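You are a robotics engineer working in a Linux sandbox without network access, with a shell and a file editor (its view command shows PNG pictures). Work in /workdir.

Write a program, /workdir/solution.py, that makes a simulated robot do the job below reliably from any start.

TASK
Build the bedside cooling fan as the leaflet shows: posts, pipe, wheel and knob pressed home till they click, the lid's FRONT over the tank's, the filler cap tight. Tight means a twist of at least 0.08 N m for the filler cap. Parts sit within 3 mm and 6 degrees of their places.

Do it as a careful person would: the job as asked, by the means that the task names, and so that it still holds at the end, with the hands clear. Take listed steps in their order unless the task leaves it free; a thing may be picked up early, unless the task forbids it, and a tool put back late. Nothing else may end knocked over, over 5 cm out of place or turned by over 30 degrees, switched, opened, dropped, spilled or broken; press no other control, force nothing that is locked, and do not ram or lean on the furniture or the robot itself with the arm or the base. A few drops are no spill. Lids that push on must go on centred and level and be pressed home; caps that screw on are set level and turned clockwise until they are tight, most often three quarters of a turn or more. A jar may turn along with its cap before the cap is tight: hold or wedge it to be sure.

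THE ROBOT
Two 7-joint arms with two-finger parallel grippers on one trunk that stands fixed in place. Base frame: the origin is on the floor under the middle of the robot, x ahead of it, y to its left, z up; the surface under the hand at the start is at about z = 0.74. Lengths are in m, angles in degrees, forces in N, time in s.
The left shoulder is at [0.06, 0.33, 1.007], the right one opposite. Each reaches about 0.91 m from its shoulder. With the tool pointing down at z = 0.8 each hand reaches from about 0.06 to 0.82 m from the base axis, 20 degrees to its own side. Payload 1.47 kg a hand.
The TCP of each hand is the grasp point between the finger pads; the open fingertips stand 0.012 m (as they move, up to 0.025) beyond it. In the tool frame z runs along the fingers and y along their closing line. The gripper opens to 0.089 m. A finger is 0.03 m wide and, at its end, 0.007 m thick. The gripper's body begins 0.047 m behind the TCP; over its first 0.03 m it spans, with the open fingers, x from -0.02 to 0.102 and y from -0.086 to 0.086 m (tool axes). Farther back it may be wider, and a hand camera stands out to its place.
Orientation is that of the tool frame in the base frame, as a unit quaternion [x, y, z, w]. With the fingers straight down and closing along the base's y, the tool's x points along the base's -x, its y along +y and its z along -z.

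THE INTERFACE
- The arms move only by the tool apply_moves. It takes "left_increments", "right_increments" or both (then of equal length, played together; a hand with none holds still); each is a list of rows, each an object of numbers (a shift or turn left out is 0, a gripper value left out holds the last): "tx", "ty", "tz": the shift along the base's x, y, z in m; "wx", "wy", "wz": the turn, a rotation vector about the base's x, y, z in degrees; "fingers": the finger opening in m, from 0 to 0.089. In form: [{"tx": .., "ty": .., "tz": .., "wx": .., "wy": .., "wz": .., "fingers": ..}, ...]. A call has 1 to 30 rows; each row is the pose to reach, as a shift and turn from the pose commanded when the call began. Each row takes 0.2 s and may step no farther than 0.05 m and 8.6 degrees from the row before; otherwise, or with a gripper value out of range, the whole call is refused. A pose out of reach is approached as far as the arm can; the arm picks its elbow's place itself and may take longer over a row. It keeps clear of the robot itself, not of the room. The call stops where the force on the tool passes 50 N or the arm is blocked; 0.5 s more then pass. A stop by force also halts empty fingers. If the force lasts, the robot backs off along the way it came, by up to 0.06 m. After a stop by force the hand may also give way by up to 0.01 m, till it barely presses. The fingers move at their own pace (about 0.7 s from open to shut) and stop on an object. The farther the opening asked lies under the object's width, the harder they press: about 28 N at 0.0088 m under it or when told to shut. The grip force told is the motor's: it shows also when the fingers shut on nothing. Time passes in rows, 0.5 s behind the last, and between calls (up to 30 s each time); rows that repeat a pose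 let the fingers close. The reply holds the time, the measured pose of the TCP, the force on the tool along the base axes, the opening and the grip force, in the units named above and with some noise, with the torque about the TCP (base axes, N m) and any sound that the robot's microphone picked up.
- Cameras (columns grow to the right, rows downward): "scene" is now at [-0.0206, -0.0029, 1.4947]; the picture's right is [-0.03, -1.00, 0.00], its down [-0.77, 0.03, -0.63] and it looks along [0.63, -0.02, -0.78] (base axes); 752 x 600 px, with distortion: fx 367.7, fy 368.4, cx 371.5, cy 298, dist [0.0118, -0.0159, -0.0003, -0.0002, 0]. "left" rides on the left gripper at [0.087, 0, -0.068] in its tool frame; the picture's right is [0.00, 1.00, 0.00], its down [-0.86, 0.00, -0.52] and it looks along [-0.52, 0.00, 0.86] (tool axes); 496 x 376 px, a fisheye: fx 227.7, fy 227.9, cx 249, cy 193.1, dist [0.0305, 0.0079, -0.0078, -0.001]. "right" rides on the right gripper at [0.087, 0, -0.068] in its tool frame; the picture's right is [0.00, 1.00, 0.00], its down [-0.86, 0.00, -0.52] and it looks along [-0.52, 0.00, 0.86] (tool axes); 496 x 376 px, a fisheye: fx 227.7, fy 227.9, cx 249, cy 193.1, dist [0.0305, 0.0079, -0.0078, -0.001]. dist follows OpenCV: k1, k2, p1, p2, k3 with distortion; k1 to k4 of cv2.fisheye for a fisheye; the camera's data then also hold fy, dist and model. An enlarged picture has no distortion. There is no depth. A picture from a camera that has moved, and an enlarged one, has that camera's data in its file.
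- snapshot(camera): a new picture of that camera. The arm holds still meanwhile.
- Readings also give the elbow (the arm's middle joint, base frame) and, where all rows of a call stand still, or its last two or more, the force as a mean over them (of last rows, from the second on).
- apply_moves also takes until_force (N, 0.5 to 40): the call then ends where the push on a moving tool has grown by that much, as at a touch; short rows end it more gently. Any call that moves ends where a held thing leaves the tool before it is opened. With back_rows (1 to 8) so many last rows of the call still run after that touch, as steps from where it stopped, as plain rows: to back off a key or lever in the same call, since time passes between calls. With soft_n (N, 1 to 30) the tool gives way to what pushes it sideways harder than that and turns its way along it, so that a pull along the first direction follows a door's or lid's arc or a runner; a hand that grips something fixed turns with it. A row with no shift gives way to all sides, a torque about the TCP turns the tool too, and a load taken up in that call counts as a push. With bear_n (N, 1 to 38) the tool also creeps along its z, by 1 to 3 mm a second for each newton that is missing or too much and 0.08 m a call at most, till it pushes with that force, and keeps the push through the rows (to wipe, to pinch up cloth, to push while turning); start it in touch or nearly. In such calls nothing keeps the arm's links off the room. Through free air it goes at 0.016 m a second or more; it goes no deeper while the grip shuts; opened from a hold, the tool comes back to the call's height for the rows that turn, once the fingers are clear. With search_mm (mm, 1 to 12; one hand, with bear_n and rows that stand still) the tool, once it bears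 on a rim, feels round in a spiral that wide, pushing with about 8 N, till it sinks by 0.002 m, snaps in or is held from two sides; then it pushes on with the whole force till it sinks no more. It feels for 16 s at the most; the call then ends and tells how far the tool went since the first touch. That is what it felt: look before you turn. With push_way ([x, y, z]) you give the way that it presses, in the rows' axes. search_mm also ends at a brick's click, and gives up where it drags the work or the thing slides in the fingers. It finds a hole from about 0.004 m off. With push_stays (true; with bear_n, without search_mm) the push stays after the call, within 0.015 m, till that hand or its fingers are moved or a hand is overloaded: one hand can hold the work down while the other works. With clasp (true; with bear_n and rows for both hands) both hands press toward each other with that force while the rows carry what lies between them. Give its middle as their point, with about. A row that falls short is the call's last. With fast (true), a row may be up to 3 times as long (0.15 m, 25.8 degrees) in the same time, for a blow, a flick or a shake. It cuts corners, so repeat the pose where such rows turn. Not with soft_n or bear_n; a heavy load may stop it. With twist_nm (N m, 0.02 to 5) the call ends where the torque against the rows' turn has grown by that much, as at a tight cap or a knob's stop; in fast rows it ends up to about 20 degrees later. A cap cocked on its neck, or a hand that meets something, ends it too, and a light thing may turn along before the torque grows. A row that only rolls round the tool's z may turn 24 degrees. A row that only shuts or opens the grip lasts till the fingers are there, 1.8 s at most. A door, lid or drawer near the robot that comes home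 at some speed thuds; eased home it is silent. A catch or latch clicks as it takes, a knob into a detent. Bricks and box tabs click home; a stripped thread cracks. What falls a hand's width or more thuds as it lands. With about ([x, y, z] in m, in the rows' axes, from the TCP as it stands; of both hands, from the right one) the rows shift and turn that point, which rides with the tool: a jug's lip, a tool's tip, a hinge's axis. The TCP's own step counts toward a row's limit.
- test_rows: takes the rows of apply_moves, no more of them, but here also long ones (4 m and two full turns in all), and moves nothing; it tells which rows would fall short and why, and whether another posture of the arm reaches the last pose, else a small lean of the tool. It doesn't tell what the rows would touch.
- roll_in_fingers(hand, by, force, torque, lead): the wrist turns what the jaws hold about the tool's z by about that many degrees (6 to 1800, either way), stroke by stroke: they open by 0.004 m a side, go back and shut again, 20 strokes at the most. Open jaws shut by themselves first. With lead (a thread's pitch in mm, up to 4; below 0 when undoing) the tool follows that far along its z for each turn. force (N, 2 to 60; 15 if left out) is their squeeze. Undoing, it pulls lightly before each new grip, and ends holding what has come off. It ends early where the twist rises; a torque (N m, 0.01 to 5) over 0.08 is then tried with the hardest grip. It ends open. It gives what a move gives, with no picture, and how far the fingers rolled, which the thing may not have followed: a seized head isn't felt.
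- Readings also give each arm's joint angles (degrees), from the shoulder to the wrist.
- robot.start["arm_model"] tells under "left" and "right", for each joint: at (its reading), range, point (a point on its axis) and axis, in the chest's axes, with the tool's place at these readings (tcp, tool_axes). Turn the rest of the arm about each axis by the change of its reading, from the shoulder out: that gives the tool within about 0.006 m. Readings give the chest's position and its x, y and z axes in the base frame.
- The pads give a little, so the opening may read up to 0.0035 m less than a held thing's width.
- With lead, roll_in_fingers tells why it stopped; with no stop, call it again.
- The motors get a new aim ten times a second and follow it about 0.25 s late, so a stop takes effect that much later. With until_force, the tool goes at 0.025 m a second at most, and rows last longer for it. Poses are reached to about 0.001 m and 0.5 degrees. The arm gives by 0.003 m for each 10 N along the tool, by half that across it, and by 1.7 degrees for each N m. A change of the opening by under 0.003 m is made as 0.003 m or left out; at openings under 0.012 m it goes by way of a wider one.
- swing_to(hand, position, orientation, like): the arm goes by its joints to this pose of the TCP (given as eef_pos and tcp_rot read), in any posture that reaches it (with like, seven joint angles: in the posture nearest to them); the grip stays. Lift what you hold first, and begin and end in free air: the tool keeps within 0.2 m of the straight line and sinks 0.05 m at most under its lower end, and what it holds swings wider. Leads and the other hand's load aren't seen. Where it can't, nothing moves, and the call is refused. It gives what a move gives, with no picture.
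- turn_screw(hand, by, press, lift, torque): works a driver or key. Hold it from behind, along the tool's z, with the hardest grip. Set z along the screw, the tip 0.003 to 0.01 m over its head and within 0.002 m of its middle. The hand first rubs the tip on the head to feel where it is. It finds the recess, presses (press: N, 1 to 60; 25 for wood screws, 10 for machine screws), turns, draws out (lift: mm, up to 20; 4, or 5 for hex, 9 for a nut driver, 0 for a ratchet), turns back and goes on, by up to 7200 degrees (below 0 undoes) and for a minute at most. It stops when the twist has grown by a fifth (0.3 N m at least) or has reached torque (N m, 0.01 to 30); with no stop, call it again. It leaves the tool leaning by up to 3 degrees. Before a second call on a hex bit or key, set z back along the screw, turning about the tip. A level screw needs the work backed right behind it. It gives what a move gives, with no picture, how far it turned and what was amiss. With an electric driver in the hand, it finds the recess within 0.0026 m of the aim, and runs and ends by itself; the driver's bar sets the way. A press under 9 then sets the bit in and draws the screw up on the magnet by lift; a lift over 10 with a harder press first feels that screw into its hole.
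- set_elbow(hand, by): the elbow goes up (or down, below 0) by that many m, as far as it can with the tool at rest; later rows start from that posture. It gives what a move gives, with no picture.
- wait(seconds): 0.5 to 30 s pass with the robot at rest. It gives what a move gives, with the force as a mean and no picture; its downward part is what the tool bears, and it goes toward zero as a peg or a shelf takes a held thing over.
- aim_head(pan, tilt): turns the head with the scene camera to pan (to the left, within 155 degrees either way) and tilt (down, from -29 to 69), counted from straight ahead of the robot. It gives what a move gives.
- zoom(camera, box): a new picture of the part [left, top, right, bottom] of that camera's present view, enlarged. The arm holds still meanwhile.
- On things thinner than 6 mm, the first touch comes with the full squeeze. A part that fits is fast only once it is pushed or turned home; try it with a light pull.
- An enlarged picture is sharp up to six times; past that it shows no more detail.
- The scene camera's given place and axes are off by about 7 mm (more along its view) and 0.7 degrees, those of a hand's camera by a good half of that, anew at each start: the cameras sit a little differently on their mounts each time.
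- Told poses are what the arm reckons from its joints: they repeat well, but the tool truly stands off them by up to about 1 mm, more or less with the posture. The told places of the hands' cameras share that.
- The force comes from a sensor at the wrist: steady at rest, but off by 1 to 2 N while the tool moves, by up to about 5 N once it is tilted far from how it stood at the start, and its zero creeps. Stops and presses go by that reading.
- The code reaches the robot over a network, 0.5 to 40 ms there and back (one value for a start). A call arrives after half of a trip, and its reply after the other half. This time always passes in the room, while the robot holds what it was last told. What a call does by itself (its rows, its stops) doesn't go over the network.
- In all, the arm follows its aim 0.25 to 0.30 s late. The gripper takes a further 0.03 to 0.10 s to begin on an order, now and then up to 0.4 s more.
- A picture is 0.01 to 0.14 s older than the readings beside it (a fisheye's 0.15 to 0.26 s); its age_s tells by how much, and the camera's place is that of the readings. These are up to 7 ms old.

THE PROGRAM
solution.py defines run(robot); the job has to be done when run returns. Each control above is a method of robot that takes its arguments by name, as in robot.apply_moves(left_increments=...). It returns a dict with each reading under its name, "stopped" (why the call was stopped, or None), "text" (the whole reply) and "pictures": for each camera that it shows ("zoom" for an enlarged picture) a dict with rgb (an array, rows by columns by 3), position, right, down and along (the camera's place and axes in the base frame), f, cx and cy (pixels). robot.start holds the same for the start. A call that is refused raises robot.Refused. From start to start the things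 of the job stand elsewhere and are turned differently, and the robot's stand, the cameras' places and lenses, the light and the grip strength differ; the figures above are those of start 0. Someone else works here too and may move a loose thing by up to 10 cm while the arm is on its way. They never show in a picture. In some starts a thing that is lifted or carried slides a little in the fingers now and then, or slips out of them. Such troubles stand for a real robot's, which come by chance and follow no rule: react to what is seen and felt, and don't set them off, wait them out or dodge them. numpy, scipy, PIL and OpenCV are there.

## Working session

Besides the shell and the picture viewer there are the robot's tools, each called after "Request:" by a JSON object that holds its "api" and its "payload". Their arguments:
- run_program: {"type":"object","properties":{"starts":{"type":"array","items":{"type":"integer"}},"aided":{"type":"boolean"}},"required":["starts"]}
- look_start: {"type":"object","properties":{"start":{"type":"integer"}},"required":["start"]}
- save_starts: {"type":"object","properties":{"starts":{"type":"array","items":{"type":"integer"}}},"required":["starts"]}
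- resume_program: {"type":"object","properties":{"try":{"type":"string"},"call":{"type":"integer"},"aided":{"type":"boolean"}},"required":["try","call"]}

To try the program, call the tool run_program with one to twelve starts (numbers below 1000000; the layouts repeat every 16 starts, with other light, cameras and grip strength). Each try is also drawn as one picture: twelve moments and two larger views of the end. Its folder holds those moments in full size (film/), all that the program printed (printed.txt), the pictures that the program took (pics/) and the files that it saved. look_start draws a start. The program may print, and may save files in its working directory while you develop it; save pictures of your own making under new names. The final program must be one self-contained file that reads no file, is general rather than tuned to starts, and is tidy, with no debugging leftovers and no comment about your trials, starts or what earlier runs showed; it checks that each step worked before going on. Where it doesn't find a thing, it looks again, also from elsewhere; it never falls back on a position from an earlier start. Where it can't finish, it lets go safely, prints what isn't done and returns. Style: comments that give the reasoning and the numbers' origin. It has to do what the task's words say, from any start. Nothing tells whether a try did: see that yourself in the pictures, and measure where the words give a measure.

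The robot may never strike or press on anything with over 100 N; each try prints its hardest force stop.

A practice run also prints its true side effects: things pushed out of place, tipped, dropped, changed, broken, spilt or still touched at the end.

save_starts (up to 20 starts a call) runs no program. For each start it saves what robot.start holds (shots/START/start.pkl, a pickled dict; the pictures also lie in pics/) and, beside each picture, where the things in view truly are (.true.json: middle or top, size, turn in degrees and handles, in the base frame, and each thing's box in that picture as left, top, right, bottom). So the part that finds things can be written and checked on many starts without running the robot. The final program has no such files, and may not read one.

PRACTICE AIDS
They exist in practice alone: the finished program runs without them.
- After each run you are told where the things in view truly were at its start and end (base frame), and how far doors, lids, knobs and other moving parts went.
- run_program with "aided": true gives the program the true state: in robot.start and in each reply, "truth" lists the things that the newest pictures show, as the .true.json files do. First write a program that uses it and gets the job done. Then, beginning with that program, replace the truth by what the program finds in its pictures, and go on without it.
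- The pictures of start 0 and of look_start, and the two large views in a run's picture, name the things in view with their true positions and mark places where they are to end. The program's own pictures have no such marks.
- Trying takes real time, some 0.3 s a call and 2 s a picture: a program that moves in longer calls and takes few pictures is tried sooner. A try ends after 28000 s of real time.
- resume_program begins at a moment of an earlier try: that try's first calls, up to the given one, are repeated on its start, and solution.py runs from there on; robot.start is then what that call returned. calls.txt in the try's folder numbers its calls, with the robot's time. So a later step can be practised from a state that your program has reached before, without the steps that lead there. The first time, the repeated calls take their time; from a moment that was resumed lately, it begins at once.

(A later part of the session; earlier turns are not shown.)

Request:
{"api": "run_program", "payload": {"starts": [28,18], "aided": true}}

```text
start 28: the program ran to its end; ended at 306 s after 183 calls; force stops 0; side effects: none; picture: runs/011_start28/film.png
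truly, at the start (base frame, m): fan tank middle [0.594, 0.104, 0.771], turned -104.0 degrees; pump basket middle [0.445, -0.081, 0.758], turned -180.0 degrees; water pump middle [0.511, -0.162, 0.771], turned 30.0 degrees; level float middle [0.526, -0.458, 0.751], turned 109.0 degrees; fan motor middle [0.41, 0.227, 0.767], turned 40.0 degrees; straw pad middle [0.631, 0.53, 0.815], turned 6.0 degrees; straw pad middle [0.636, 0.485, 0.815], turned 6.0 degrees; straw pad middle [0.64, 0.439, 0.815], turned 6.0 degrees; louvred side panel middle [0.672, 0.359, 0.805], turned 8.0 degrees; louvred side panel middle [0.678, 0.317, 0.805], turned 8.0 degrees; louvred side panel middle [0.682, 0.283, 0.805], turned 8.0 degrees; front grille middle [0.687, 0.246, 0.805], turned 8.0 degrees; fan lid middle [0.638, -0.252, 0.762], turned -92.0 degrees; sprinkler pipe middle [0.516, 0.264, 0.791], turned -90.0 degrees; blower wheel middle [0.647, -0.081, 0.771], turned -90.0 degrees; corner post middle [0.516, 0.464, 0.817], turned -90.0 degrees
truly, at the end (base frame, m): fan tank middle [0.594, 0.104, 0.771], turned -104.0 degrees; pump basket middle [0.623, 0.121, 0.766], turned -150.0 degrees; water pump middle [0.623, 0.121, 0.783], turned 61.0 degrees; level float middle [0.613, 0.073, 0.783], turned 155.0 degrees; fan motor middle [0.567, 0.111, 0.797], turned 11.0 degrees; straw pad middle [0.631, 0.53, 0.815], turned 6.0 degrees; straw pad middle [0.636, 0.485, 0.815], turned 6.0 degrees; straw pad middle [0.64, 0.439, 0.815], turned 6.0 degrees; louvred side panel middle [0.672, 0.359, 0.805], turned 8.0 degrees; louvred side panel middle [0.678, 0.317, 0.805], turned 8.0 degrees; louvred side panel middle [0.682, 0.283, 0.805], turned 8.0 degrees; front grille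 middle [0.687, 0.246, 0.805], turned 8.0 degrees; fan lid middle [0.638, -0.252, 0.762], turned -92.0 degrees; sprinkler pipe middle [0.516, 0.264, 0.791], turned -90.0 degrees; blower wheel middle [0.647, -0.081, 0.771], turned -90.0 degrees; corner post middle [0.516, 0.464, 0.817], turned -90.0 degrees
The fan is built.

start 18: the program ran to its end; ended at 292 s after 187 calls; force stops 0; side effects: none; picture: runs/011_start18/film.png
truly, at the start (base frame, m): fan tank middle [0.703, 0.095, 0.771], turned -83.0 degrees; pump basket middle [0.503, -0.078, 0.758], turned 56.0 degrees; water pump middle [0.558, 0.046, 0.771], turned 14.0 degrees; level float middle [0.527, 0.152, 0.751], turned 14.0 degrees; fan motor middle [0.569, -0.061, 0.767], turned 169.0 degrees; straw pad middle [0.735, 0.501, 0.815], turned -29.0 degrees; straw pad middle [0.712, 0.461, 0.815], turned -29.0 degrees; straw pad middle [0.69, 0.421, 0.815], turned -29.0 degrees; louvred side panel middle [0.682, 0.339, 0.805], turned -2.0 degrees; louvred side panel middle [0.681, 0.297, 0.805], turned -2.0 degrees; louvred side panel middle [0.68, 0.263, 0.805], turned -2.0 degrees; front grille middle [0.679, 0.225, 0.805], turned -2.0 degrees; fan lid middle [0.633, -0.267, 0.762], turned -88.0 degrees; sprinkler pipe middle [0.523, 0.242, 0.791], turned -76.0 degrees; blower wheel middle [0.72, -0.092, 0.771], turned 56.0 degrees; corner post middle [0.474, 0.436, 0.817], turned -76.0 degrees
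truly, at the end (base frame, m): fan tank middle [0.703, 0.095, 0.771], turned -83.0 degrees; pump basket middle [0.725, 0.121, 0.766], turned 109.0 degrees; water pump middle [0.725, 0.121, 0.783], turned 21.0 degrees; level float middle [0.732, 0.072, 0.783], turned -38.0 degrees; fan motor middle [0.677, 0.092, 0.797], turned 176.0 degrees; straw pad middle [0.735, 0.501, 0.815], turned -29.0 degrees; straw pad middle [0.712, 0.461, 0.815], turned -29.0 degrees; straw pad middle [0.69, 0.421, 0.815], turned -29.0 degrees; louvred side panel middle [0.682, 0.339, 0.805], turned -2.0 degrees; louvred side panel middle [0.681, 0.297, 0.805], turned -2.0 degrees; louvred side panel middle [0.68, 0.263, 0.805], turned -2.0 degrees; front grille middle [0.679, 0.225, 0.805], turned -2.0 degrees; fan lid middle [0.633, -0.267, 0.762], turned -88.0 degrees; sprinkler pipe middle [0.523, 0.242, 0.791], turned -76.0 degrees; blower wheel middle [0.72, -0.092, 0.771], turned 56.0 degrees; corner post middle [0.474, 0.436, 0.817], turned -76.0 degrees
The fan is built.
```

```bash
cd /workdir; grep -v "truth\|  find" runs/011_start18/log.txt | grep -v "     \. " | cut -c1-150; awk '/STEP motor/,0' runs/011_start18/log.txt | grep "     \. " | cut -c1-140 | tail -24
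```

```text
   0.0 c0 === STEP basket real 0
   0.0 c0 survey
   7.2 c5 calibrate
  38.4 c8   locate#1 tank (40, 40, 10) L 0.78 [0.57 0.98] d [  6.36 -15.09   6.14] [-0.04 -0.79 -0.05] at [707.86  95.06 746.15] 0.4s
  38.4 c8   locate#2 tank (6, 6, 8) L 0.78 [0.59 0.97] d [ 0.35 -0.22 -1.5 ] [-0.11  0.31 -0.29] at [708.04  94.77 744.65] 0.2s
  43.9 c11   locate#3 tank (40, 40, 10) L 0.79 [0.66 0.91] d [-4.65 -5.63  2.24] [ 0.35 -0.38 -0.09] at [703.6   89.33 742.24] 0.4s
  43.9 c11   locate#4 tank (6, 6, 8) L 0.80 [0.66 0.93] d [-0.28 -0.36  0.3 ] [-0.26 -0.29 -0.39] at [703.47  88.83 742.54] 0.2s
  49.1 c14   locate#5 tank (40, 40, 10) L 0.80 [0.64 0.96] d [6.32 5.76 2.47] [0.19 0.45 0.25] at [709.54  94.69 742.47] 0.4s
  49.1 c14   locate#6 tank (6, 6, 8) L 0.80 [0.64 0.95] d [-0.01  0.01 -0.33] [-0.13  0.18 -0.  ] at [709.44  94.63 742.15] 0.2s
  52.6 c17   locate#7 tank (40, 40, 10) L 0.79 [0.63 0.96] d [-0.34 -0.61  3.86] [-0.03 -0.45 -0.01] at [709.34  94.   743.86] 0.4s
  52.6 c17   locate#8 tank (6, 6, 8) L 0.80 [0.63 0.96] d [-0.1   0.14 -0.95] [ 0.43  0.16 -0.15] at [709.15  94.38 742.91] 0.2s
  57.8 c20   locate#9 tank (40, 40, 10) L 0.75 [0.59 0.91] d [-4.21  8.65  3.62] [0.47 0.46 0.21] at [704.69 103.28 743.62] 0.4s
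  57.8 c20   locate#10 tank (6, 6, 8) L 0.77 [0.62 0.91] d [ 0.08 -1.33 -1.91] [-0.53  0.11 -0.18] at [704.72 101.66 741.71] 0.2s
  57.8 c20 calibrate
  76.7 c27   locate#11 tank (40, 40, 10) L 0.69 [0.5  0.87] d [-0.21 -5.71  1.99] [0.25 0.06 0.08] at [702.85  89.54 742.05] 0.3s
  76.7 c27   locate#12 tank (6, 6, 8) L 0.80 [0.63 0.97] d [-1.38  3.02 -5.99] [ 0.16 -0.21 -0.07] at [701.59  92.64 736.06] 0.2s
  82.1 c30   locate#13 tank (40, 40, 10) L 0.69 [0.52 0.85] d [-5.17  2.98  2.36] [ 0.5  -0.14 -0.11] at [696.49  95.89 742.36] 0.3s
  82.1 c30   locate#14 tank (6, 6, 8) L 0.77 [0.66 0.87] d [ 2.33  0.92 -4.93] [-0.46 -0.03  0.03] at [698.84  96.56 737.43] 0.2s
  87.2 c33   locate#15 tank (40, 40, 10) L 0.79 [0.62 0.97] d [ 1.46 -5.31 -2.28] [-0.11  0.06  0.04] at [700.27  91.19 737.72] 0.3s
  87.2 c33   locate#16 tank (6, 6, 8) L 0.79 [0.63 0.95] d [ 0.26 -0.3  -0.82] [-0.18 -0.05 -0.15] at [700.56  90.78 736.89] 0.2s
  90.7 c36   locate#17 tank (40, 40, 10) L 0.76 [0.63 0.88] d [-0.02  0.34 -2.02] [0.05 0.55 0.25] at [700.24  91.15 737.98] 0.3s
  90.7 c36   locate#18 tank (6, 6, 8) L 0.75 [0.64 0.87] d [-0.09  0.05 -0.45] [0.11 0.1  0.  ] at [700.09  91.26 737.53] 0.2s
  95.7 c39   locate#19 tank (40, 40, 10) L 0.78 [0.62 0.94] d [ 5.56  0.49 -1.99] [0.38 0.04 0.28] at [705.63  91.96 738.01] 0.3s
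  95.7 c39   locate#20 tank (6, 6, 8) L 0.78 [0.62 0.93] d [ 0.99 -0.48 -1.28] [-0.46  0.16 -0.45] at [706.54  91.23 736.74] 0.2s
 105.8 c45   locate#21 tank (40, 40, 0) L 0.72 [0.74 0.7 ] d [-1.16 15.48  0.12] [ 0.01 -0.06  0.66] at [701.5  110.08 740.1 ] 0.4s
 116.9 c49   locate#22 basket (25, 25, 0) L 0.87 [0.83 0.91] d [ 0.11  1.9  -0.01] [ 0.11  0.01 -0.  ] at [503.3  -77.74 739.99] 0.1s
 116.9 c49   locate#23 basket (4, 4, 0) L 0.87 [0.83 0.91] d [ 0.   -0.03 -0.01] [ 0.12  0.01 -0.  ] at [503.3  -77.73 739.99] 0.0s
 116.9 c49 take basket left merit 1.86 lean 10.00 [-3.75  0.   52.27]
 128.1 c58 deliver
 132.8 c61   locate#24 basket (5.0, 0, 10) L 0.85 [0.75 0.94] d [-0.32 -0.09  0.95] [0.02 0.19 0.  ] at [720.52 119.04 815.35] 0.2s
 132.8 c61   locate#25 tank (10, 10, 0) L 0.80 [0.7  0.91] d [0.2  0.4  0.02] [-0.03 -0.07 -0.06] at [702.87  94.98 740.02] 0.1s
 140.8 c68   locate#26 basket (1.5, 0, 3) L 0.80 [0.71 0.88] d [-0.12  0.08  0.01] [ 0.05 -0.06  0.01] at [721.67 118.85 763.  ] 0.1s
 140.8 c68   locate#27 tank (3, 3, 0) L 0.83 [0.74 0.91] d [-0.21 -0.12 -0.09] [-0.03  0.08 -0.2 ] at [702.62  94.84 739.91] 0.0s
 159.2 c84 let_go basket foot in seat [-2.08  2.09  0.34] 
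 161.7 c86 confirm
 163.8 c89   locate#28 tank (6, 6, 0) L 0.78 [0.72 0.83] d [-0.1   0.21 -0.56] [-0.06  0.01  0.38] at [702.51  95.02 739.44] 0.1s
 163.8 c89   locate#29 basket (4, 4, 0) L 0.87 [0.83 0.92] d [2.26 2.11 1.29] [ 0.01  0.22 -0.  ] at [722.97 121.45 747.7 ] 0.0s
 163.8 c89 confirm basket 0.8732984 [-1.84  2.43  1.29] [ 0.01  0.22 -0.  ] 
 163.8 c89 === STEP pump real 145
 168.2 c92   locate#30 pump (25, 25, 0) L 0.64 [0.77 0.51] d [-0.62  0.97 -0.71] [-0.02 -0.01  0.  ] at [558.21  46.92 739.29] 0.1s
 168.2 c92   locate#31 pump (4, 4, 0) L 0.64 [0.77 0.51] d [-0.    0.01 -0.7 ] [-0.02 -0.    0.  ] at [558.2   46.91 739.3 ] 0.0s
 168.2 c92 take pump left merit 1.87 lean 10.00 [-3.47  0.   63.7 ]
 177.9 c99 deliver
 181.4 c102   locate#32 pump (5.0, 0, 10) L 0.74 [0.72 0.75] d [-0.62  0.08 -0.46] [ 0.21 -0.01  0.04] at [719.85 119.44 817.36] 0.2s
 181.4 c102   locate#33 tank (10, 10, 0) L 0.77 [0.68 0.87] d [1.34 1.   0.47] [-0.05 -0.04 -1.26] at [703.6   96.19 740.48] 0.1s
 181.4 c102   locate#34 basket (2, 2, 0) L 0.88 [0.83 0.92] d [0.81 1.79 0.09] [ 0. -0.  0.] at [723.2  121.9  747.56] 0.0s
 187.9 c109   locate#35 pump (1.5, 0, 3) L 0.74 [0.73 0.74] d [ 0.27  0.25 -0.44] [-0.04  0.04 -0.  ] at [723.2  122.06 789.93] 0.1s
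 187.9 c109   locate#36 tank (3, 3, 0) L 0.79 [0.69 0.89] d [-0.42 -0.29  0.4 ] [-0.08 -0.05  0.46] at [703.31  95.78 740.41] 0.1s
 187.9 c109   locate#37 basket (2, 2, 0) L 0.77 [0.77 0.78] d [0.5  0.24 0.17] [ 0.01 -0.01  0.  ] at [723.2  121.89 747.64] 0.0s
 195.3 c112 let_go pump foot in seat [ 0.9  -0.12  1.29] 
 197.8 c114 confirm
 200.5 c117   locate#38 tank (6, 6, 0) L 0.77 [0.69 0.85] d [-0.36 -0.29 -0.26] [-0.04  0.05  0.73] at [703.09  95.34 739.76] 0.2s
 200.5 c117   locate#39 basket (2, 2, 0) L 0.73 [0.79 0.67] d [ 1.92 -0.13  0.21] [ 0.   -0.01  0.  ] at [724.59 121.57 747.19] 0.0s
 200.5 c117   locate#40 pump (4, 4, 0) L 0.58 [0.65 0.51] d [-0.28  0.23  0.8 ] [ 0.05 -0.05 -0.  ] at [724.34 121.83 749.99] 0.0s
 200.5 c117 confirm pump 0.5774878 [-0.22  0.29  0.8 ] [ 0.05 -0.05 -0.  ] 
 200.5 c117 === STEP float real 177
 206.2 c120   locate#41 float (25, 25, 0) L 0.83 [0.72 0.93] d [ 0.9  -0.36  0.87] [0.01 0.02 0.  ] at [527.17 152.16 740.87] 0.1s
 206.2 c120   locate#42 float (4, 4, 0) L 0.83 [0.72 0.93] d [ 0.01 -0.    0.85] [0.01 0.02 0.  ] at [527.17 152.15 740.85] 0.0s
 206.2 c120 take float left merit 1.79 lean 15.00 [-5.43  0.   33.28]
 216.9 c128 deliver
 221.6 c131   locate#43 float (5.0, 0, 10) L 0.57 [0.72 0.43] d [-0.45  0.45  3.09] [0.04 1.5  0.02] at [732.04  72.42 822.92] 0.2s
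 221.6 c131   locate#44 tank (10, 10, 0) L 0.78 [0.7  0.87] d [-0.25  0.13 -0.34] [-0.01 -0.12 -0.03] at [702.9   95.47 739.63] 0.1s
 227.6 c138   locate#45 float (1.5, 0, 3) L 0.54 [0.69 0.39] d [ 0.26  0.18 -0.43] [-0.05 -0.78 -0.01] at [731.79  72.17 809.38] 0.1s
 227.6 c138   locate#46 tank (3, 3, 0) L 0.78 [0.72 0.83] d [-0.1   0.08 -0.25] [ 0.03 -0.16 -0.01] at [702.89  95.57 739.7 ] 0.1s
 234.6 c141 let_go float foot in seat [-0.03  0.3   4.34] 
 237.1 c143 confirm
 239.4 c146   locate#47 tank (6, 6, 0) L 0.77 [0.69 0.86] d [-0.07  0.07  0.28] [-0.06  0.02 -0.01] at [702.8   95.61 740.31] 0.2s
 239.4 c146   locate#48 float (4, 4, 0) L 0.83 [0.74 0.92] d [ 0.17 -0.07  1.72] [-0.42 -1.07  0.  ] at [732.01  72.66 769.05] 0.0s
 239.4 c146 confirm float 0.83013916 [0.19 0.36 1.72] [-0.42 -1.07  0.  ] 
 239.4 c146 === STEP motor real 213
 244.1 c149   locate#49 motor (25, 25, 0) L 0.63 [0.79 0.47] d [-1.64  1.97  1.18] [-0.02  0.01 -0.  ] at [568.34 -60.31 741.18] 0.1s
 244.1 c149   locate#50 motor (4, 4, 0) L 0.63 [0.79 0.47] d [0.01 0.01 1.19] [-0.01  0.01 -0.  ] at [568.34 -60.31 741.19] 0.0s
 244.1 c149 take motor left merit 1.94 lean 5.00 [-1.66  0.   48.96]
 257.7 c161 deliver
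 261.2 c164   locate#51 motor (5.0, 0, 10) L 0.66 [0.73 0.6 ] d [-0.51  0.04 -0.05] [0.06 0.11 0.  ] at [676.27  92.58 826.95] 0.2s
 261.2 c164   locate#52 tank (10, 10, 0) L 0.76 [0.63 0.9 ] d [0.06 0.04 0.85] [-0.12  0.07  0.2 ] at [702.85  95.51 740.89] 0.2s
 266.1 c168   locate#53 motor (1.5, 0, 3) L 0.72 [0.74 0.69] d [ 0.43 -0.14 -0.7 ] [0.08 0.18 0.01] at [676.27  91.61 789.47] 0.1s
 266.1 c168   locate#54 tank (3, 3, 0) L 0.78 [0.62 0.93] d [ 0.16 -0.    0.87] [-0.19 -0.01  0.02] at [703.02  95.4  740.89] 0.1s
 273.5 c174 press 15 5.17
 278.5 c179 let_go motor foot in seat [-0.13  0.26  4.97] 
 281.0 c181 confirm
 283.1 c184   locate#55 tank (6, 6, 0) L 0.80 [0.67 0.94] d [0.03 0.   0.79] [-0.09  0.09 -0.08] at [702.99  95.37 740.83] 0.2s
 283.1 c184   locate#56 motor (4, 4, 0) L 0.90 [0.8 1. ] d [-0.5   0.85  2.77] [ 0.3   0.24 -0.  ] at [675.61  93.22 769.65] 0.0s
 283.1 c184 confirm motor 0.8977283 [-1.05 -0.49  2.77] [ 0.3   0.24 -0.  ] 
 291.6 c187 END real 263
 254.2 c158     . apply l 1  [566.3 -59.7 789.9] F [-0.3, 0.1, -0.1] T [-0.01, -0.04, 0.01] w 53.70 J [ 17  44  26  89 -25  47  22]  
 255.0 c159     . apply l 1  [566.5 -59.8 791.2] F [0.0, -0.3, 0.2] T [0.06, 0.0, 0.01] w 53.70 J [ 17  44  26  89 -25  47  22]  
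 256.2 c160     . apply l 1  [567.2 -59.6 791.5] F [0.6, 0.0, 2.4] T [0.07, -0.12, 0.01] w 40.00 J [ 17  44  26  89 -25  47  22]  
 257.7 c161     . apply l 5  [566.6 -59.4 830.2] F [-0.8, 0.0, -2.0] T [0.02, -0.11, 0.01] w 40.00 J [ 16  41  28  88 -23  52  21]  
 260.1 c162     . apply l 9  [675.1  93.3 875.9] F [0.0, 0.2, -1.4] T [-0.02, 0.0, 0.0] w 40.00 J [  4  40  24  79 -18  59   7]  
 262.5 c165     . apply l 1  [675.2  93.  877. ] F [-0.4, -0.2, -1.2] T [0.06, -0.06, 0.01] w 40.00 J [  4  41  24  79 -18  59   8]  
 265.0 c166     . apply l 10 u [674.9  92.3 838.4] F [-0.3, -0.1, -1.6] T [0.02, -0.05, 0.02] w 40.00 J [  3  44  25  81 -20  55   9]  
 267.1 c169     . apply l 1  [675.3  93.5 836.3] F [-0.5, -0.1, -1.6] T [0.03, -0.08, 0.01] w 40.00 J [  3  44  25  80 -20  55   9]  
 267.9 c170     . apply l 1  [675.4  92.2 836.9] F [-0.6, 0.0, -1.3] T [0.01, -0.09, 0.02] w 40.00 J [  3  44  25  80 -20  56   9]  
 268.7 c171     . apply l 1  [675.1  93.3 835.9] F [-0.4, -0.2, -1.6] T [0.04, -0.06, 0.01] w 40.00 J [  3  44  25  80 -20  55   9]  
 269.4 c172     . apply l 1  [676.   93.3 836.8] F [-0.2, 0.0, -1.1] T [0.01, -0.02, 0.01] w 40.00 J [  3  44  25  80 -20  56   9]  
 272.2 c173     . apply l 21 u [675.6  93.3 821.7] F [-0.3, 0.0, -0.1] T [-0.01, -0.04, 0.01] w 40.00 J [  3  45  24  81 -20  54   9] in row
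 273.5 c174     . apply l 13 u [675.6  93.3 821.7] F [-0.2, -0.2, 0.3] T [0.04, -0.05, 0.01] w 40.00 J [  3  45  24  81 -20  54   9] in row 
 274.4 c175     . apply l 2  [675.3  93.3 821.6] F [-1.6, -0.1, 6.1] T [0.08, -0.08, 0.02] w 40.00 J [  3  45  24  81 -21  53   9]  
 275.4 c176     . apply l 2  [675.3  93.2 821.4] F [0.9, -1.1, 9.8] T [0.16, -0.03, 0.0] w 40.00 J [  3  45  24  82 -21  52   9]  
 276.3 c177     . apply l 2  [675.1  93.2 821.3] F [2.8, -2.3, 13.3] T [0.18, -0.11, -0.01] w 40.00 J [  3  44  24  83 -21  52  10]  
 277.3 c178     . apply l 2  [675.1  93.2 821.3] F [0.8, -1.4, 16.2] T [0.2, -0.13, 0.08] w 40.00 J [  3  44  24  83 -21  52  10]  
 278.5 c179     . apply l 3  [675.6  93.2 821.5] F [-0.1, 0.0, 0.8] T [0.03, -0.14, 0.02] w 40.00 J [  3  45  24  81 -20  54   9]  
 279.4 c180     . apply l 1  [675.6  93.2 821.5] F [-0.3, -0.2, 0.1] T [0.03, -0.06, 0.01] w 46.00 J [  3  45  24  81 -20  54   9]  
 281.0 c181     . apply l 5  [672.6  95.4 866.7] F [-0.2, 0.2, -0.2] T [-0.02, -0.04, 0.0] w 46.00 J [  3  41  25  80 -18  58   8]  
 281.9 c182     . apply l 2  [670.2  95.7 891.5] F [-0.9, 0.0, -0.2] T [-0.01, -0.13, 0.01] w 88.40 J [  3  39  26  79 -18  61   8]  
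 287.1 c185     . apply l 16  [ 583.5  332.7 1100.2] F [-0.4, -0.4, 0.0] T [0.07, -0.06, 0.01] w 88.40 J [-16   7  18  87  -2  83   0]  
 290.9 c186     . apply l 16  [ 331.8  557.4 1099.7] F [-0.7, 0.1, 0.2] T [-0.02, -0.1, -0.01] w 88.40 J [-39 -24   0 118   0  86   1]  
 291.6 c187     . swing l 0  [ 332.1  558.4 1099.6] F [-0.3, 0.2, 0.1] T [-0.03, -0.04, 0.0] w 88.40 J [-39 -23  -1 118   0  86   1]  
```

```bash
cd /workdir && ls -la src tools && wc -l src/*.py && cat build.sh
```

```text
src:
total 108
drwxr-xr-x  2 agent agent  4096 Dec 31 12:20 .
drwxr-xr-x 11 agent agent  4096 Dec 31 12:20 ..
-rw-r--r--  1 agent agent  2994 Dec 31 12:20 a_head.py
-rw-r--r--  1 agent agent  7103 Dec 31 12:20 b_shapes.py
-rw-r--r--  1 agent agent  4382 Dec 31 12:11 c_parts.py
-rw-r--r--  1 agent agent 12800 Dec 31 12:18 d_view.py
-rw-r--r--  1 agent agent  5356 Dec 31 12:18 e_survey.py
-rw-r--r--  1 agent agent 13625 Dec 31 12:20 f_arm.py
-rw-r--r--  1 agent agent  5975 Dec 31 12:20 g_plan.py
-rw-r--r--  1 agent agent  9653 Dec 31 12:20 h_bench.py
-rw-r--r--  1 agent agent 15574 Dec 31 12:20 i_job.py
-rw-r--r--  1 agent agent  4026 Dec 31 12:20 z_dev.py

tools:
total 80
drwxr-xr-x  2 agent agent 4096 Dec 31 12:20 .
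drwxr-xr-x 11 agent agent 4096 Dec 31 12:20 ..
-rw-r--r--  1 agent agent 1490 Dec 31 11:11 env.py
-rw-r--r--  1 agent agent  962 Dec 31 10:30 kin0.py
-rw-r--r--  1 agent agent  795 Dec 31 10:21 lay.py
-rw-r--r--  1 agent agent  598 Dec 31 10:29 mont.py
-rw-r--r--  1 agent agent 3860 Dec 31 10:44 mv.py
-rw-r--r--  1 agent agent  352 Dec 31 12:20 sub.py
-rw-r--r--  1 agent agent  468 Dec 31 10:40 t1.py
-rw-r--r--  1 agent agent 1282 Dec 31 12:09 t10.py
-rw-r--r--  1 agent agent 1123 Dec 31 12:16 t11.py
-rw-r--r--  1 agent agent 1385 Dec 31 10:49 t2.py
-rw-r--r--  1 agent agent  496 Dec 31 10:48 t3.py
-rw-r--r--  1 agent agent 1691 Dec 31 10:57 t4.py
-rw-r--r--  1 agent agent 1781 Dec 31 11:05 t5.py
-rw-r--r--  1 agent agent 1384 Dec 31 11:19 t6.py
-rw-r--r--  1 agent agent 1015 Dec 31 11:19 t7.py
-rw-r--r--  1 agent agent  794 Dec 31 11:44 t8.py
-rw-r--r--  1 agent agent  940 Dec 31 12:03 t9.py
-rw-r--r--  1 agent agent 1094 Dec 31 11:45 top.py
  110 src/a_head.py
  162 src/b_shapes.py
   81 src/c_parts.py
  254 src/d_view.py
  104 src/e_survey.py
  264 src/f_arm.py
  129 src/g_plan.py
  190 src/h_bench.py
  325 src/i_job.py
   59 src/z_dev.py
 1678 total
#!/bin/bash
# build.sh [dev [extra python]] : concatenates src -> solution.py
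cd /workdir
if [ "$1" = dev ]; then cat src/[a-z]_*.py > solution.py; echo "$2" >> solution.py; else cat src/[a-y]_*.py | grep -v '^ *DEV(' > solution.py; fi
python3 -m py_compile solution.py && wc -l solution.py
```

```bash
cd /workdir && cat src/a_head.py src/b_shapes.py src/c_parts.py
```

```text
"""Builds the bedside cooling fan as its leaflet shows.

The scene camera finds all things roughly. Each hand's camera is calibrated on the tank and
then measures a part just before it is taken, again in the fingers over its seat, and once
more where it was left. All three are fits of small solid models to the edges in a picture.
The same models tell the planner which grips and paths are free.

Lengths are in m and angles in degrees, except in the models, which are given in mm.
"""
import itertools
from dataclasses import dataclass, replace
from functools import cache, cached_property

import cv2
import numpy as np
from scipy.optimize import least_squares
from scipy.spatial import ConvexHull
from scipy.spatial.transform import Rotation

MM = 0.001
TABLE = 0.74
X, Y, Z = np.eye(3)


class Trouble(Exception):
    """A step did not go as planned. The caller lets go, looks again and tries anew."""


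class OutOfReach(Trouble):
    """A trouble that drawing the tank nearer may cure."""


# ---------------------------------------------------------------------------------------------
# Poses (4 x 4 matrices)
# ---------------------------------------------------------------------------------------------

def norm(v):
    return np.linalg.norm(v, axis=-1)


def unit(v):
    return v / (norm(v)[..., None] + 1e-12)


def wrap(angle, period=360):
    return (angle + period / 2) % period - period / 2


def heading(v):
    return np.degrees(np.arctan2(v[..., 1], v[..., 0]))


def angle_between(a, b):
    return np.degrees(np.arccos(np.clip((unit(a) * unit(b)).sum(-1), -1, 1)))


def shift(x=0.0, y=0.0, z=0.0):
    pose = np.eye(4)
    pose[:3, 3] = x, y, z
    return pose


def turn(vector):
    """The turn by a rotation vector in degrees."""
    pose = np.eye(4)
    pose[:3, :3] = cv2.Rodrigues(np.radians(np.asarray(vector, float)))[0]
    return pose


def turn_between(start, end):
    """The rotation vector (base axes, degrees) that takes one orientation to the other."""
    return Rotation.from_matrix(end[:3, :3] @ start[:3, :3].T).as_rotvec(degrees=True)


def moved(pose, by=(0, 0, 0), spin=(0, 0, 0), about=None):
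    """The pose turned about a point (its origin if none is given), then shifted; base axes."""
    about = pose[:3, 3] if about is None else about
    return shift(*(about + by)) @ turn(spin) @ shift(*-about) @ pose


def inverse(pose):
    return np.linalg.inv(pose)


def carry(pose, points):
    return points @ pose[:3, :3].T + pose[:3, 3]


def upright(x, y, z=TABLE, yaw=0.0):
    return shift(x, y, z) @ turn(yaw * Z)


def yaw_of(pose):
    return heading(pose[:3, 0])


def tilt_of(pose):
    return angle_between(pose[:3, 2], Z)


def spread(reach, step):
    """Evenly spaced values from -reach to reach, with 0 among them."""
    count = int(reach / step + 1e-6)
    return np.arange(-count, count + 1) * step


def lattice(xs, ys, zs=(0.0,)):
    return np.stack(np.meshgrid(xs, ys, zs, indexing="ij"), -1).reshape(-1, 3).astype(float)


# ---------------------------------------------------------------------------------------------
# Solid models
# ---------------------------------------------------------------------------------------------

@dataclass
class Solid:
    """A block, or a drum with its axis along z."""
    centre: np.ndarray
    half: np.ndarray
    is_drum: bool
    colour: str
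    edged: bool


def block(xs, ys, zs, colour=None, edged=True):
    """Each extent is a (from, to) pair or a half width about 0, in mm."""
    low, high = np.array([(-e, e) if np.isscalar(e) else sorted(e) for e in (xs, ys, zs)]).T * MM
    return Solid((low + high) / 2, (high - low) / 2, False, colour, edged)


def drum(radius, zs, colour=None, at=(0, 0), edged=True):
    return Solid(np.array([*at, np.mean(zs)]) * MM,
                 np.array([radius, radius, (zs[1] - zs[0]) / 2]) * MM, True, colour, edged)


def line(start, end):
    """Points along an edge with its direction: rows of six numbers. The ends are in mm."""
    start, end = np.array(start, float), np.array(end, float)
    count = int(np.clip(norm(end - start) / 2, 2, 16))
    share = (np.arange(count)[:, None] + 1) / (count + 1)
    return np.c_[(start + share * (end - start)) * MM, np.tile(unit(end - start), (count, 1))]


def frame(half_x, half_y, z, at=(0, 0)):
    corners = [(at[0] + i * half_x, at[1] + j * half_y, z)
               for i, j in ((1, 1), (-1, 1), (-1, -1), (1, -1))]
    return np.vstack([line(corners[k - 1], corners[k]) for k in range(4)])


def circle(radius, z, at=(0, 0)):
    a = np.linspace(0, 2 * np.pi, int(np.clip(4 * radius, 12, 48)), endpoint=False)
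    points = np.c_[at[0] + radius * np.cos(a), at[1] + radius * np.sin(a), np.full(len(a), z)]
    return np.c_[points * MM, -np.sin(a), np.cos(a), 0 * a]


class Shape:
    """Solids in a thing's own frame (origin under its middle), and further edges drawn on it."""

    def __init__(self, solids, marks=()):
        self.solids = solids
        self.centres = np.array([s.centre for s in solids])
        self.halves = np.array([s.half for s in solids])
        self.drums = np.array([s.is_drum for s in solids])
        low, high = (self.centres - self.halves).min(0), (self.centres + self.halves).max(0)
        self.corners = lattice(*zip(low, high))
        self.middle, self.size = (low + high) / 2, high - low
        self.height, self.radius = high[2], norm(self.size) / 2
        edges = [np.zeros((0, 6)), *marks]
        for solid in (s for s in solids if s.edged):
            (x, y, z), (a, b, c) = solid.centre / MM, solid.half / MM
            for level in (z - c, z + c):
                edges.append(circle(a, level, (x, y)) if solid.is_drum
                             else frame(a, b, level, (x, y)))
            if not solid.is_drum:
                edges += [line((x + i, y + j, z - c), (x + i, y + j, z + c))
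                          for i in (-a, a) for j in (-b, b)]
        self.edges = np.vstack(edges)

    def edges_from(self, eye):
        """All edges, with the outlines that the drums have for this eye (own frame)."""
        edges = [self.edges]
        for solid in (s for s in self.solids if s.is_drum and s.edged):
            to_eye, radius = (eye - solid.centre)[:2], solid.half[0]
            if norm(to_eye) > 1.5 * radius:
                for side in (-1, 1):
                    a = np.radians(heading(to_eye)) + side * np.arccos(radius / norm(to_eye))
                    mid = solid.centre + radius * np.array([np.cos(a), np.sin(a), 0])
                    edges.append(line((mid - solid.half * Z) / MM, (mid + solid.half * Z) / MM))
        return np.vstack(edges)

    def entries(self, eye, rays, grow=0.0):
        """For each ray and solid, how many ray lengths from the eye it enters (inf: never)."""
        origin, half = eye - self.centres, np.maximum(self.halves + grow, 1e-5)
        rays = np.where(abs(rays) < 1e-9, 1e-9, rays)[:, None]
        first, second = (-half - origin) / rays, (half - origin) / rays
        enter, leave = np.minimum(first, second).max(-1), np.maximum(first, second).min(-1)
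        a = (rays[..., :2] ** 2).sum(-1)
        b = (rays[..., :2] * origin[:, :2]).sum(-1)
        square = b ** 2 - a * ((origin[:, :2] ** 2).sum(-1) - half[:, 0] ** 2)
        root = np.sqrt(np.maximum(square, 0))
        enter = np.where(self.drums, np.maximum(enter, (-b - root) / a), enter)
        leave = np.where(self.drums, np.minimum(leave, (-b + root) / a), leave)
        return np.where((enter < leave) & (enter > 0), enter, np.inf)

    def distance(self, points):
        """How far each point (own frame) is from the surface; below 0 inside."""
        offset = points[:, None] - self.centres
        out = abs(offset) - self.halves
        out[:, self.drums, 0] = norm(offset[:, self.drums, :2]) - self.halves[self.drums, 0]
        out[:, self.drums, 1] = -1
        return (norm(np.maximum(out, 0)) + np.minimum(out.max(-1), 0)).min(-1)


@dataclass(frozen=True, eq=False)
class Thing:
    """A shape at a pose. Its load (what stands in it) is posed in its frame and moves with it."""
    name: str
    shape: Shape
    pose: np.ndarray
    load: tuple = ()

    def at(self, pose):
        return replace(self, pose=pose)

    @cached_property
    def pieces(self):
        return [replace(self, load=())] + [piece for part in self.load
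                                           for piece in part.at(self.pose @ part.pose).pieces]

    @cached_property
    def inward(self):
        return inverse(self.pose)

    @cached_property
    def corners(self):
        return np.vstack([carry(piece.pose, piece.shape.corners) for piece in self.pieces])

    @property
    def middle(self):
        return self.corners.mean(0)

    def entries(self, eye, rays, grow=0.0):
        return self.shape.entries(carry(self.inward, eye), rays @ self.pose[:3, :3], grow)


def pieces_of(things):
    return [piece for thing in things for piece in thing.pieces]


def first_hit(things, eye, rays, grow=0.0):
    """For each ray, how many ray lengths from the eye it meets one of the things."""
    depth, directions = np.full(len(rays), np.inf), unit(rays)
    for piece in pieces_of(things):
        way = carry(piece.pose, piece.shape.middle) - eye
        near = way @ way - (directions @ way) ** 2 < (piece.shape.radius + 2 * grow) ** 2
        if near.any():
            depth[near] = np.minimum(depth[near], piece.entries(eye, rays[near], grow).min(1))
    return depth


def gaps_to(things, points, radii, enough=0.05):
    """How far each ball is from the things; exact where that is under enough."""
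    flat, radii = points.reshape(-1, 3), np.broadcast_to(radii, points.shape[:-1]).ravel()
    distance = np.full(len(flat), np.inf)
    for piece in pieces_of(things):
        local = carry(piece.inward, flat)
        near = (abs(local - piece.shape.middle) - piece.shape.size / 2).max(1) < radii + enough
        if near.any():
            distance[near] = np.minimum(distance[near], piece.shape.distance(local[near]))
    return np.minimum(distance - radii, enough).reshape(points.shape[:-1])


# The kit's sizes, measured in calibrated pictures from several sides. FRONT is at -y.
CORNERS = ((1, 1), (-1, 1), (1, -1), (-1, -1))
RIM, SOCKET = 40, 71.5
RING_AT, ROD_AT, CUP_AT = (-22, 21), (26, 26), (0, -27)
SPINDLE_AT, NECK_AT = (42.5, -50), (49, 53)
LEAFLET_LEAN = 20


def tank_shape():
    walls = [block(*sides[::order], (0, RIM), "blue", False)
             for s in (-1, 1) for sides in [(84, (67 * s, 84 * s))] for order in (1, -1)]
    bosses = [block((60 * i, 84 * i), (60 * j, 84 * j), (0, RIM), "blue", False)
              for i, j in CORNERS]
    inside = [block(67, 67, (0, 3), edged=False), block(49, (46, 48), (0, 30), edged=False),
              block((46, 48), 49, (0, 30), edged=False),
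              block((-48, -46), 49, (0, 30), edged=False),
              drum(24, (3, 42), "dark", CUP_AT), drum(21, (3, 16), None, RING_AT),
              drum(5, (3, 27), None, ROD_AT), drum(2.4, (27, 62), None, ROD_AT)]
    marks = [frame(84, 84, RIM), frame(84, 84, 4)]
    for s in (-67, 67):
        marks += [line((-58, s, RIM), (58, s, RIM)), line((s, -58, RIM), (s, 58, RIM))]
    marks += [frame(8, 8, RIM, (SOCKET * i, SOCKET * j)) for i, j in CORNERS]
    return Shape(walls + bosses + inside, marks)


def post_shape():
    """A square bar on a tenon, with a groove 6 mm wide down each side that flares at the top."""
    marks = [line((*at, 18), (*at, 132)) for a in (-3, 3) for b in (-10, 10)
             for at in ((a, b), (b, a))]
    marks += [line((10 * i, 10 * j, 18), (10 * i, 10 * j, 135)) for i, j in CORNERS]
    marks += [frame(2, 2, 138, (6.5 * i, 6.5 * j)) for i, j in CORNERS]
    marks += [frame(4.5, 4.5, 138), frame(10, 10, 18)]
    return Shape([block(10, 10, (18, 135), "blue", False), block(7, 7, (0, 18), "blue", False),
                  block(8.5, 8.5, (135, 138), "blue", False)], marks)


SHAPES = {
    "tank": tank_shape(),
    "basket": Shape([drum(17, (0, 36), "green")], [circle(15.2, 36)]),
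    "pump": Shape([drum(13.4, (0, 48), "dark"), drum(12, (48, 50), "dark"),
                   drum(4, (50, 60.5), "dark"), drum(3, (60, 62), "dark")], [circle(13.5, 30)]),
    "float": Shape([drum(13.8, (2.5, 19.5), "orange"), drum(11.2, (0, 22), "orange")],
                   [circle(4.5, 22)]),
    "motor": Shape([drum(20, (0, 36)), drum(18, (35, 38), "pale"), drum(2.8, (38, 51.5), "pale"),
                    drum(2, (51, 53), "pale")], [circle(20, 10), circle(20, 27)]),
    "pipe": Shape([drum(8, (0, 17), "pale"), drum(6, (17, 79), "pale"),
                   drum(12, (79, 88), "pale"), drum(9, (87, 91), "pale")]),
    "wheel": Shape([drum(29, (0, 61), "grey"), drum(29, (61, 63), "pale")], [circle(22, 63)]),
    "pad": Shape([block(48, 7.4, (0, 138), "straw")]),
    "post": post_shape(),
    "panel": Shape([block(66, 2, (0, 119), "pale")]),
    "grille": Shape([block(66, 2, (0, 119), "dark")]),
    "lid": Shape([block(86, 86, (0, 12), "pale"), block(40, 7, (31, 44), "dark"),
                  block((30, 40), 7, (12, 31), edged=False),
                  block((-40, -30), 7, (12, 31), edged=False),
                  drum(11.5, (12, 23), None, NECK_AT, False), drum(8.7, (23, 23.4), "dark", NECK_AT),
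                  drum(3, (12, 25), None, SPINDLE_AT)], [circle(10, 13, SPINDLE_AT)]),
    "knob": Shape([drum(11.7, (0, 18), "red")]),
    "cap": Shape([drum(16.3, (0, 16), "navy")]),
    "leaflet": Shape([block(211, 2, (0, 80), "pale", False), block(211, 2, (80, 312), None, False)],
                     [line((-211, -2, 0), (211, -2, 0))]
                     + [line((x, -2, 0), (x, -2, 80)) for x in (-211, 211)]),
    "pad rack": Shape([block(40, 63, (0, 28), edged=False)]),
    "panel rack": Shape([block(50, 68, (0, 28), edged=False)]),
    "post rack": Shape([block((-100, 150), 22, (0, 6), "straw"), block(90, 15, (6, 22), None, False),
                        drum(4, (6, 20), None, (125, 0), False)]),
}


def part(name, x=0.0, y=0.0, z=0.0, yaw=0.0, load=()):
    """A thing of the kit at a place given in mm."""
    return Thing(name, SHAPES[name], upright(x * MM, y * MM, z * MM, yaw), tuple(load))


RACKS = (part("post rack", load=[part("post", x, 0, 8) for x in (75, 25, -25, -75)]),
         part("pad rack", load=[part("pad", 0, y, 6) for y in (-46, 0, 46)]),
         part("panel rack", load=[part("panel", 0, y, 6) for y in (57, 19, -19)]
              + [part("grille", 0, -57, 6)]))
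```

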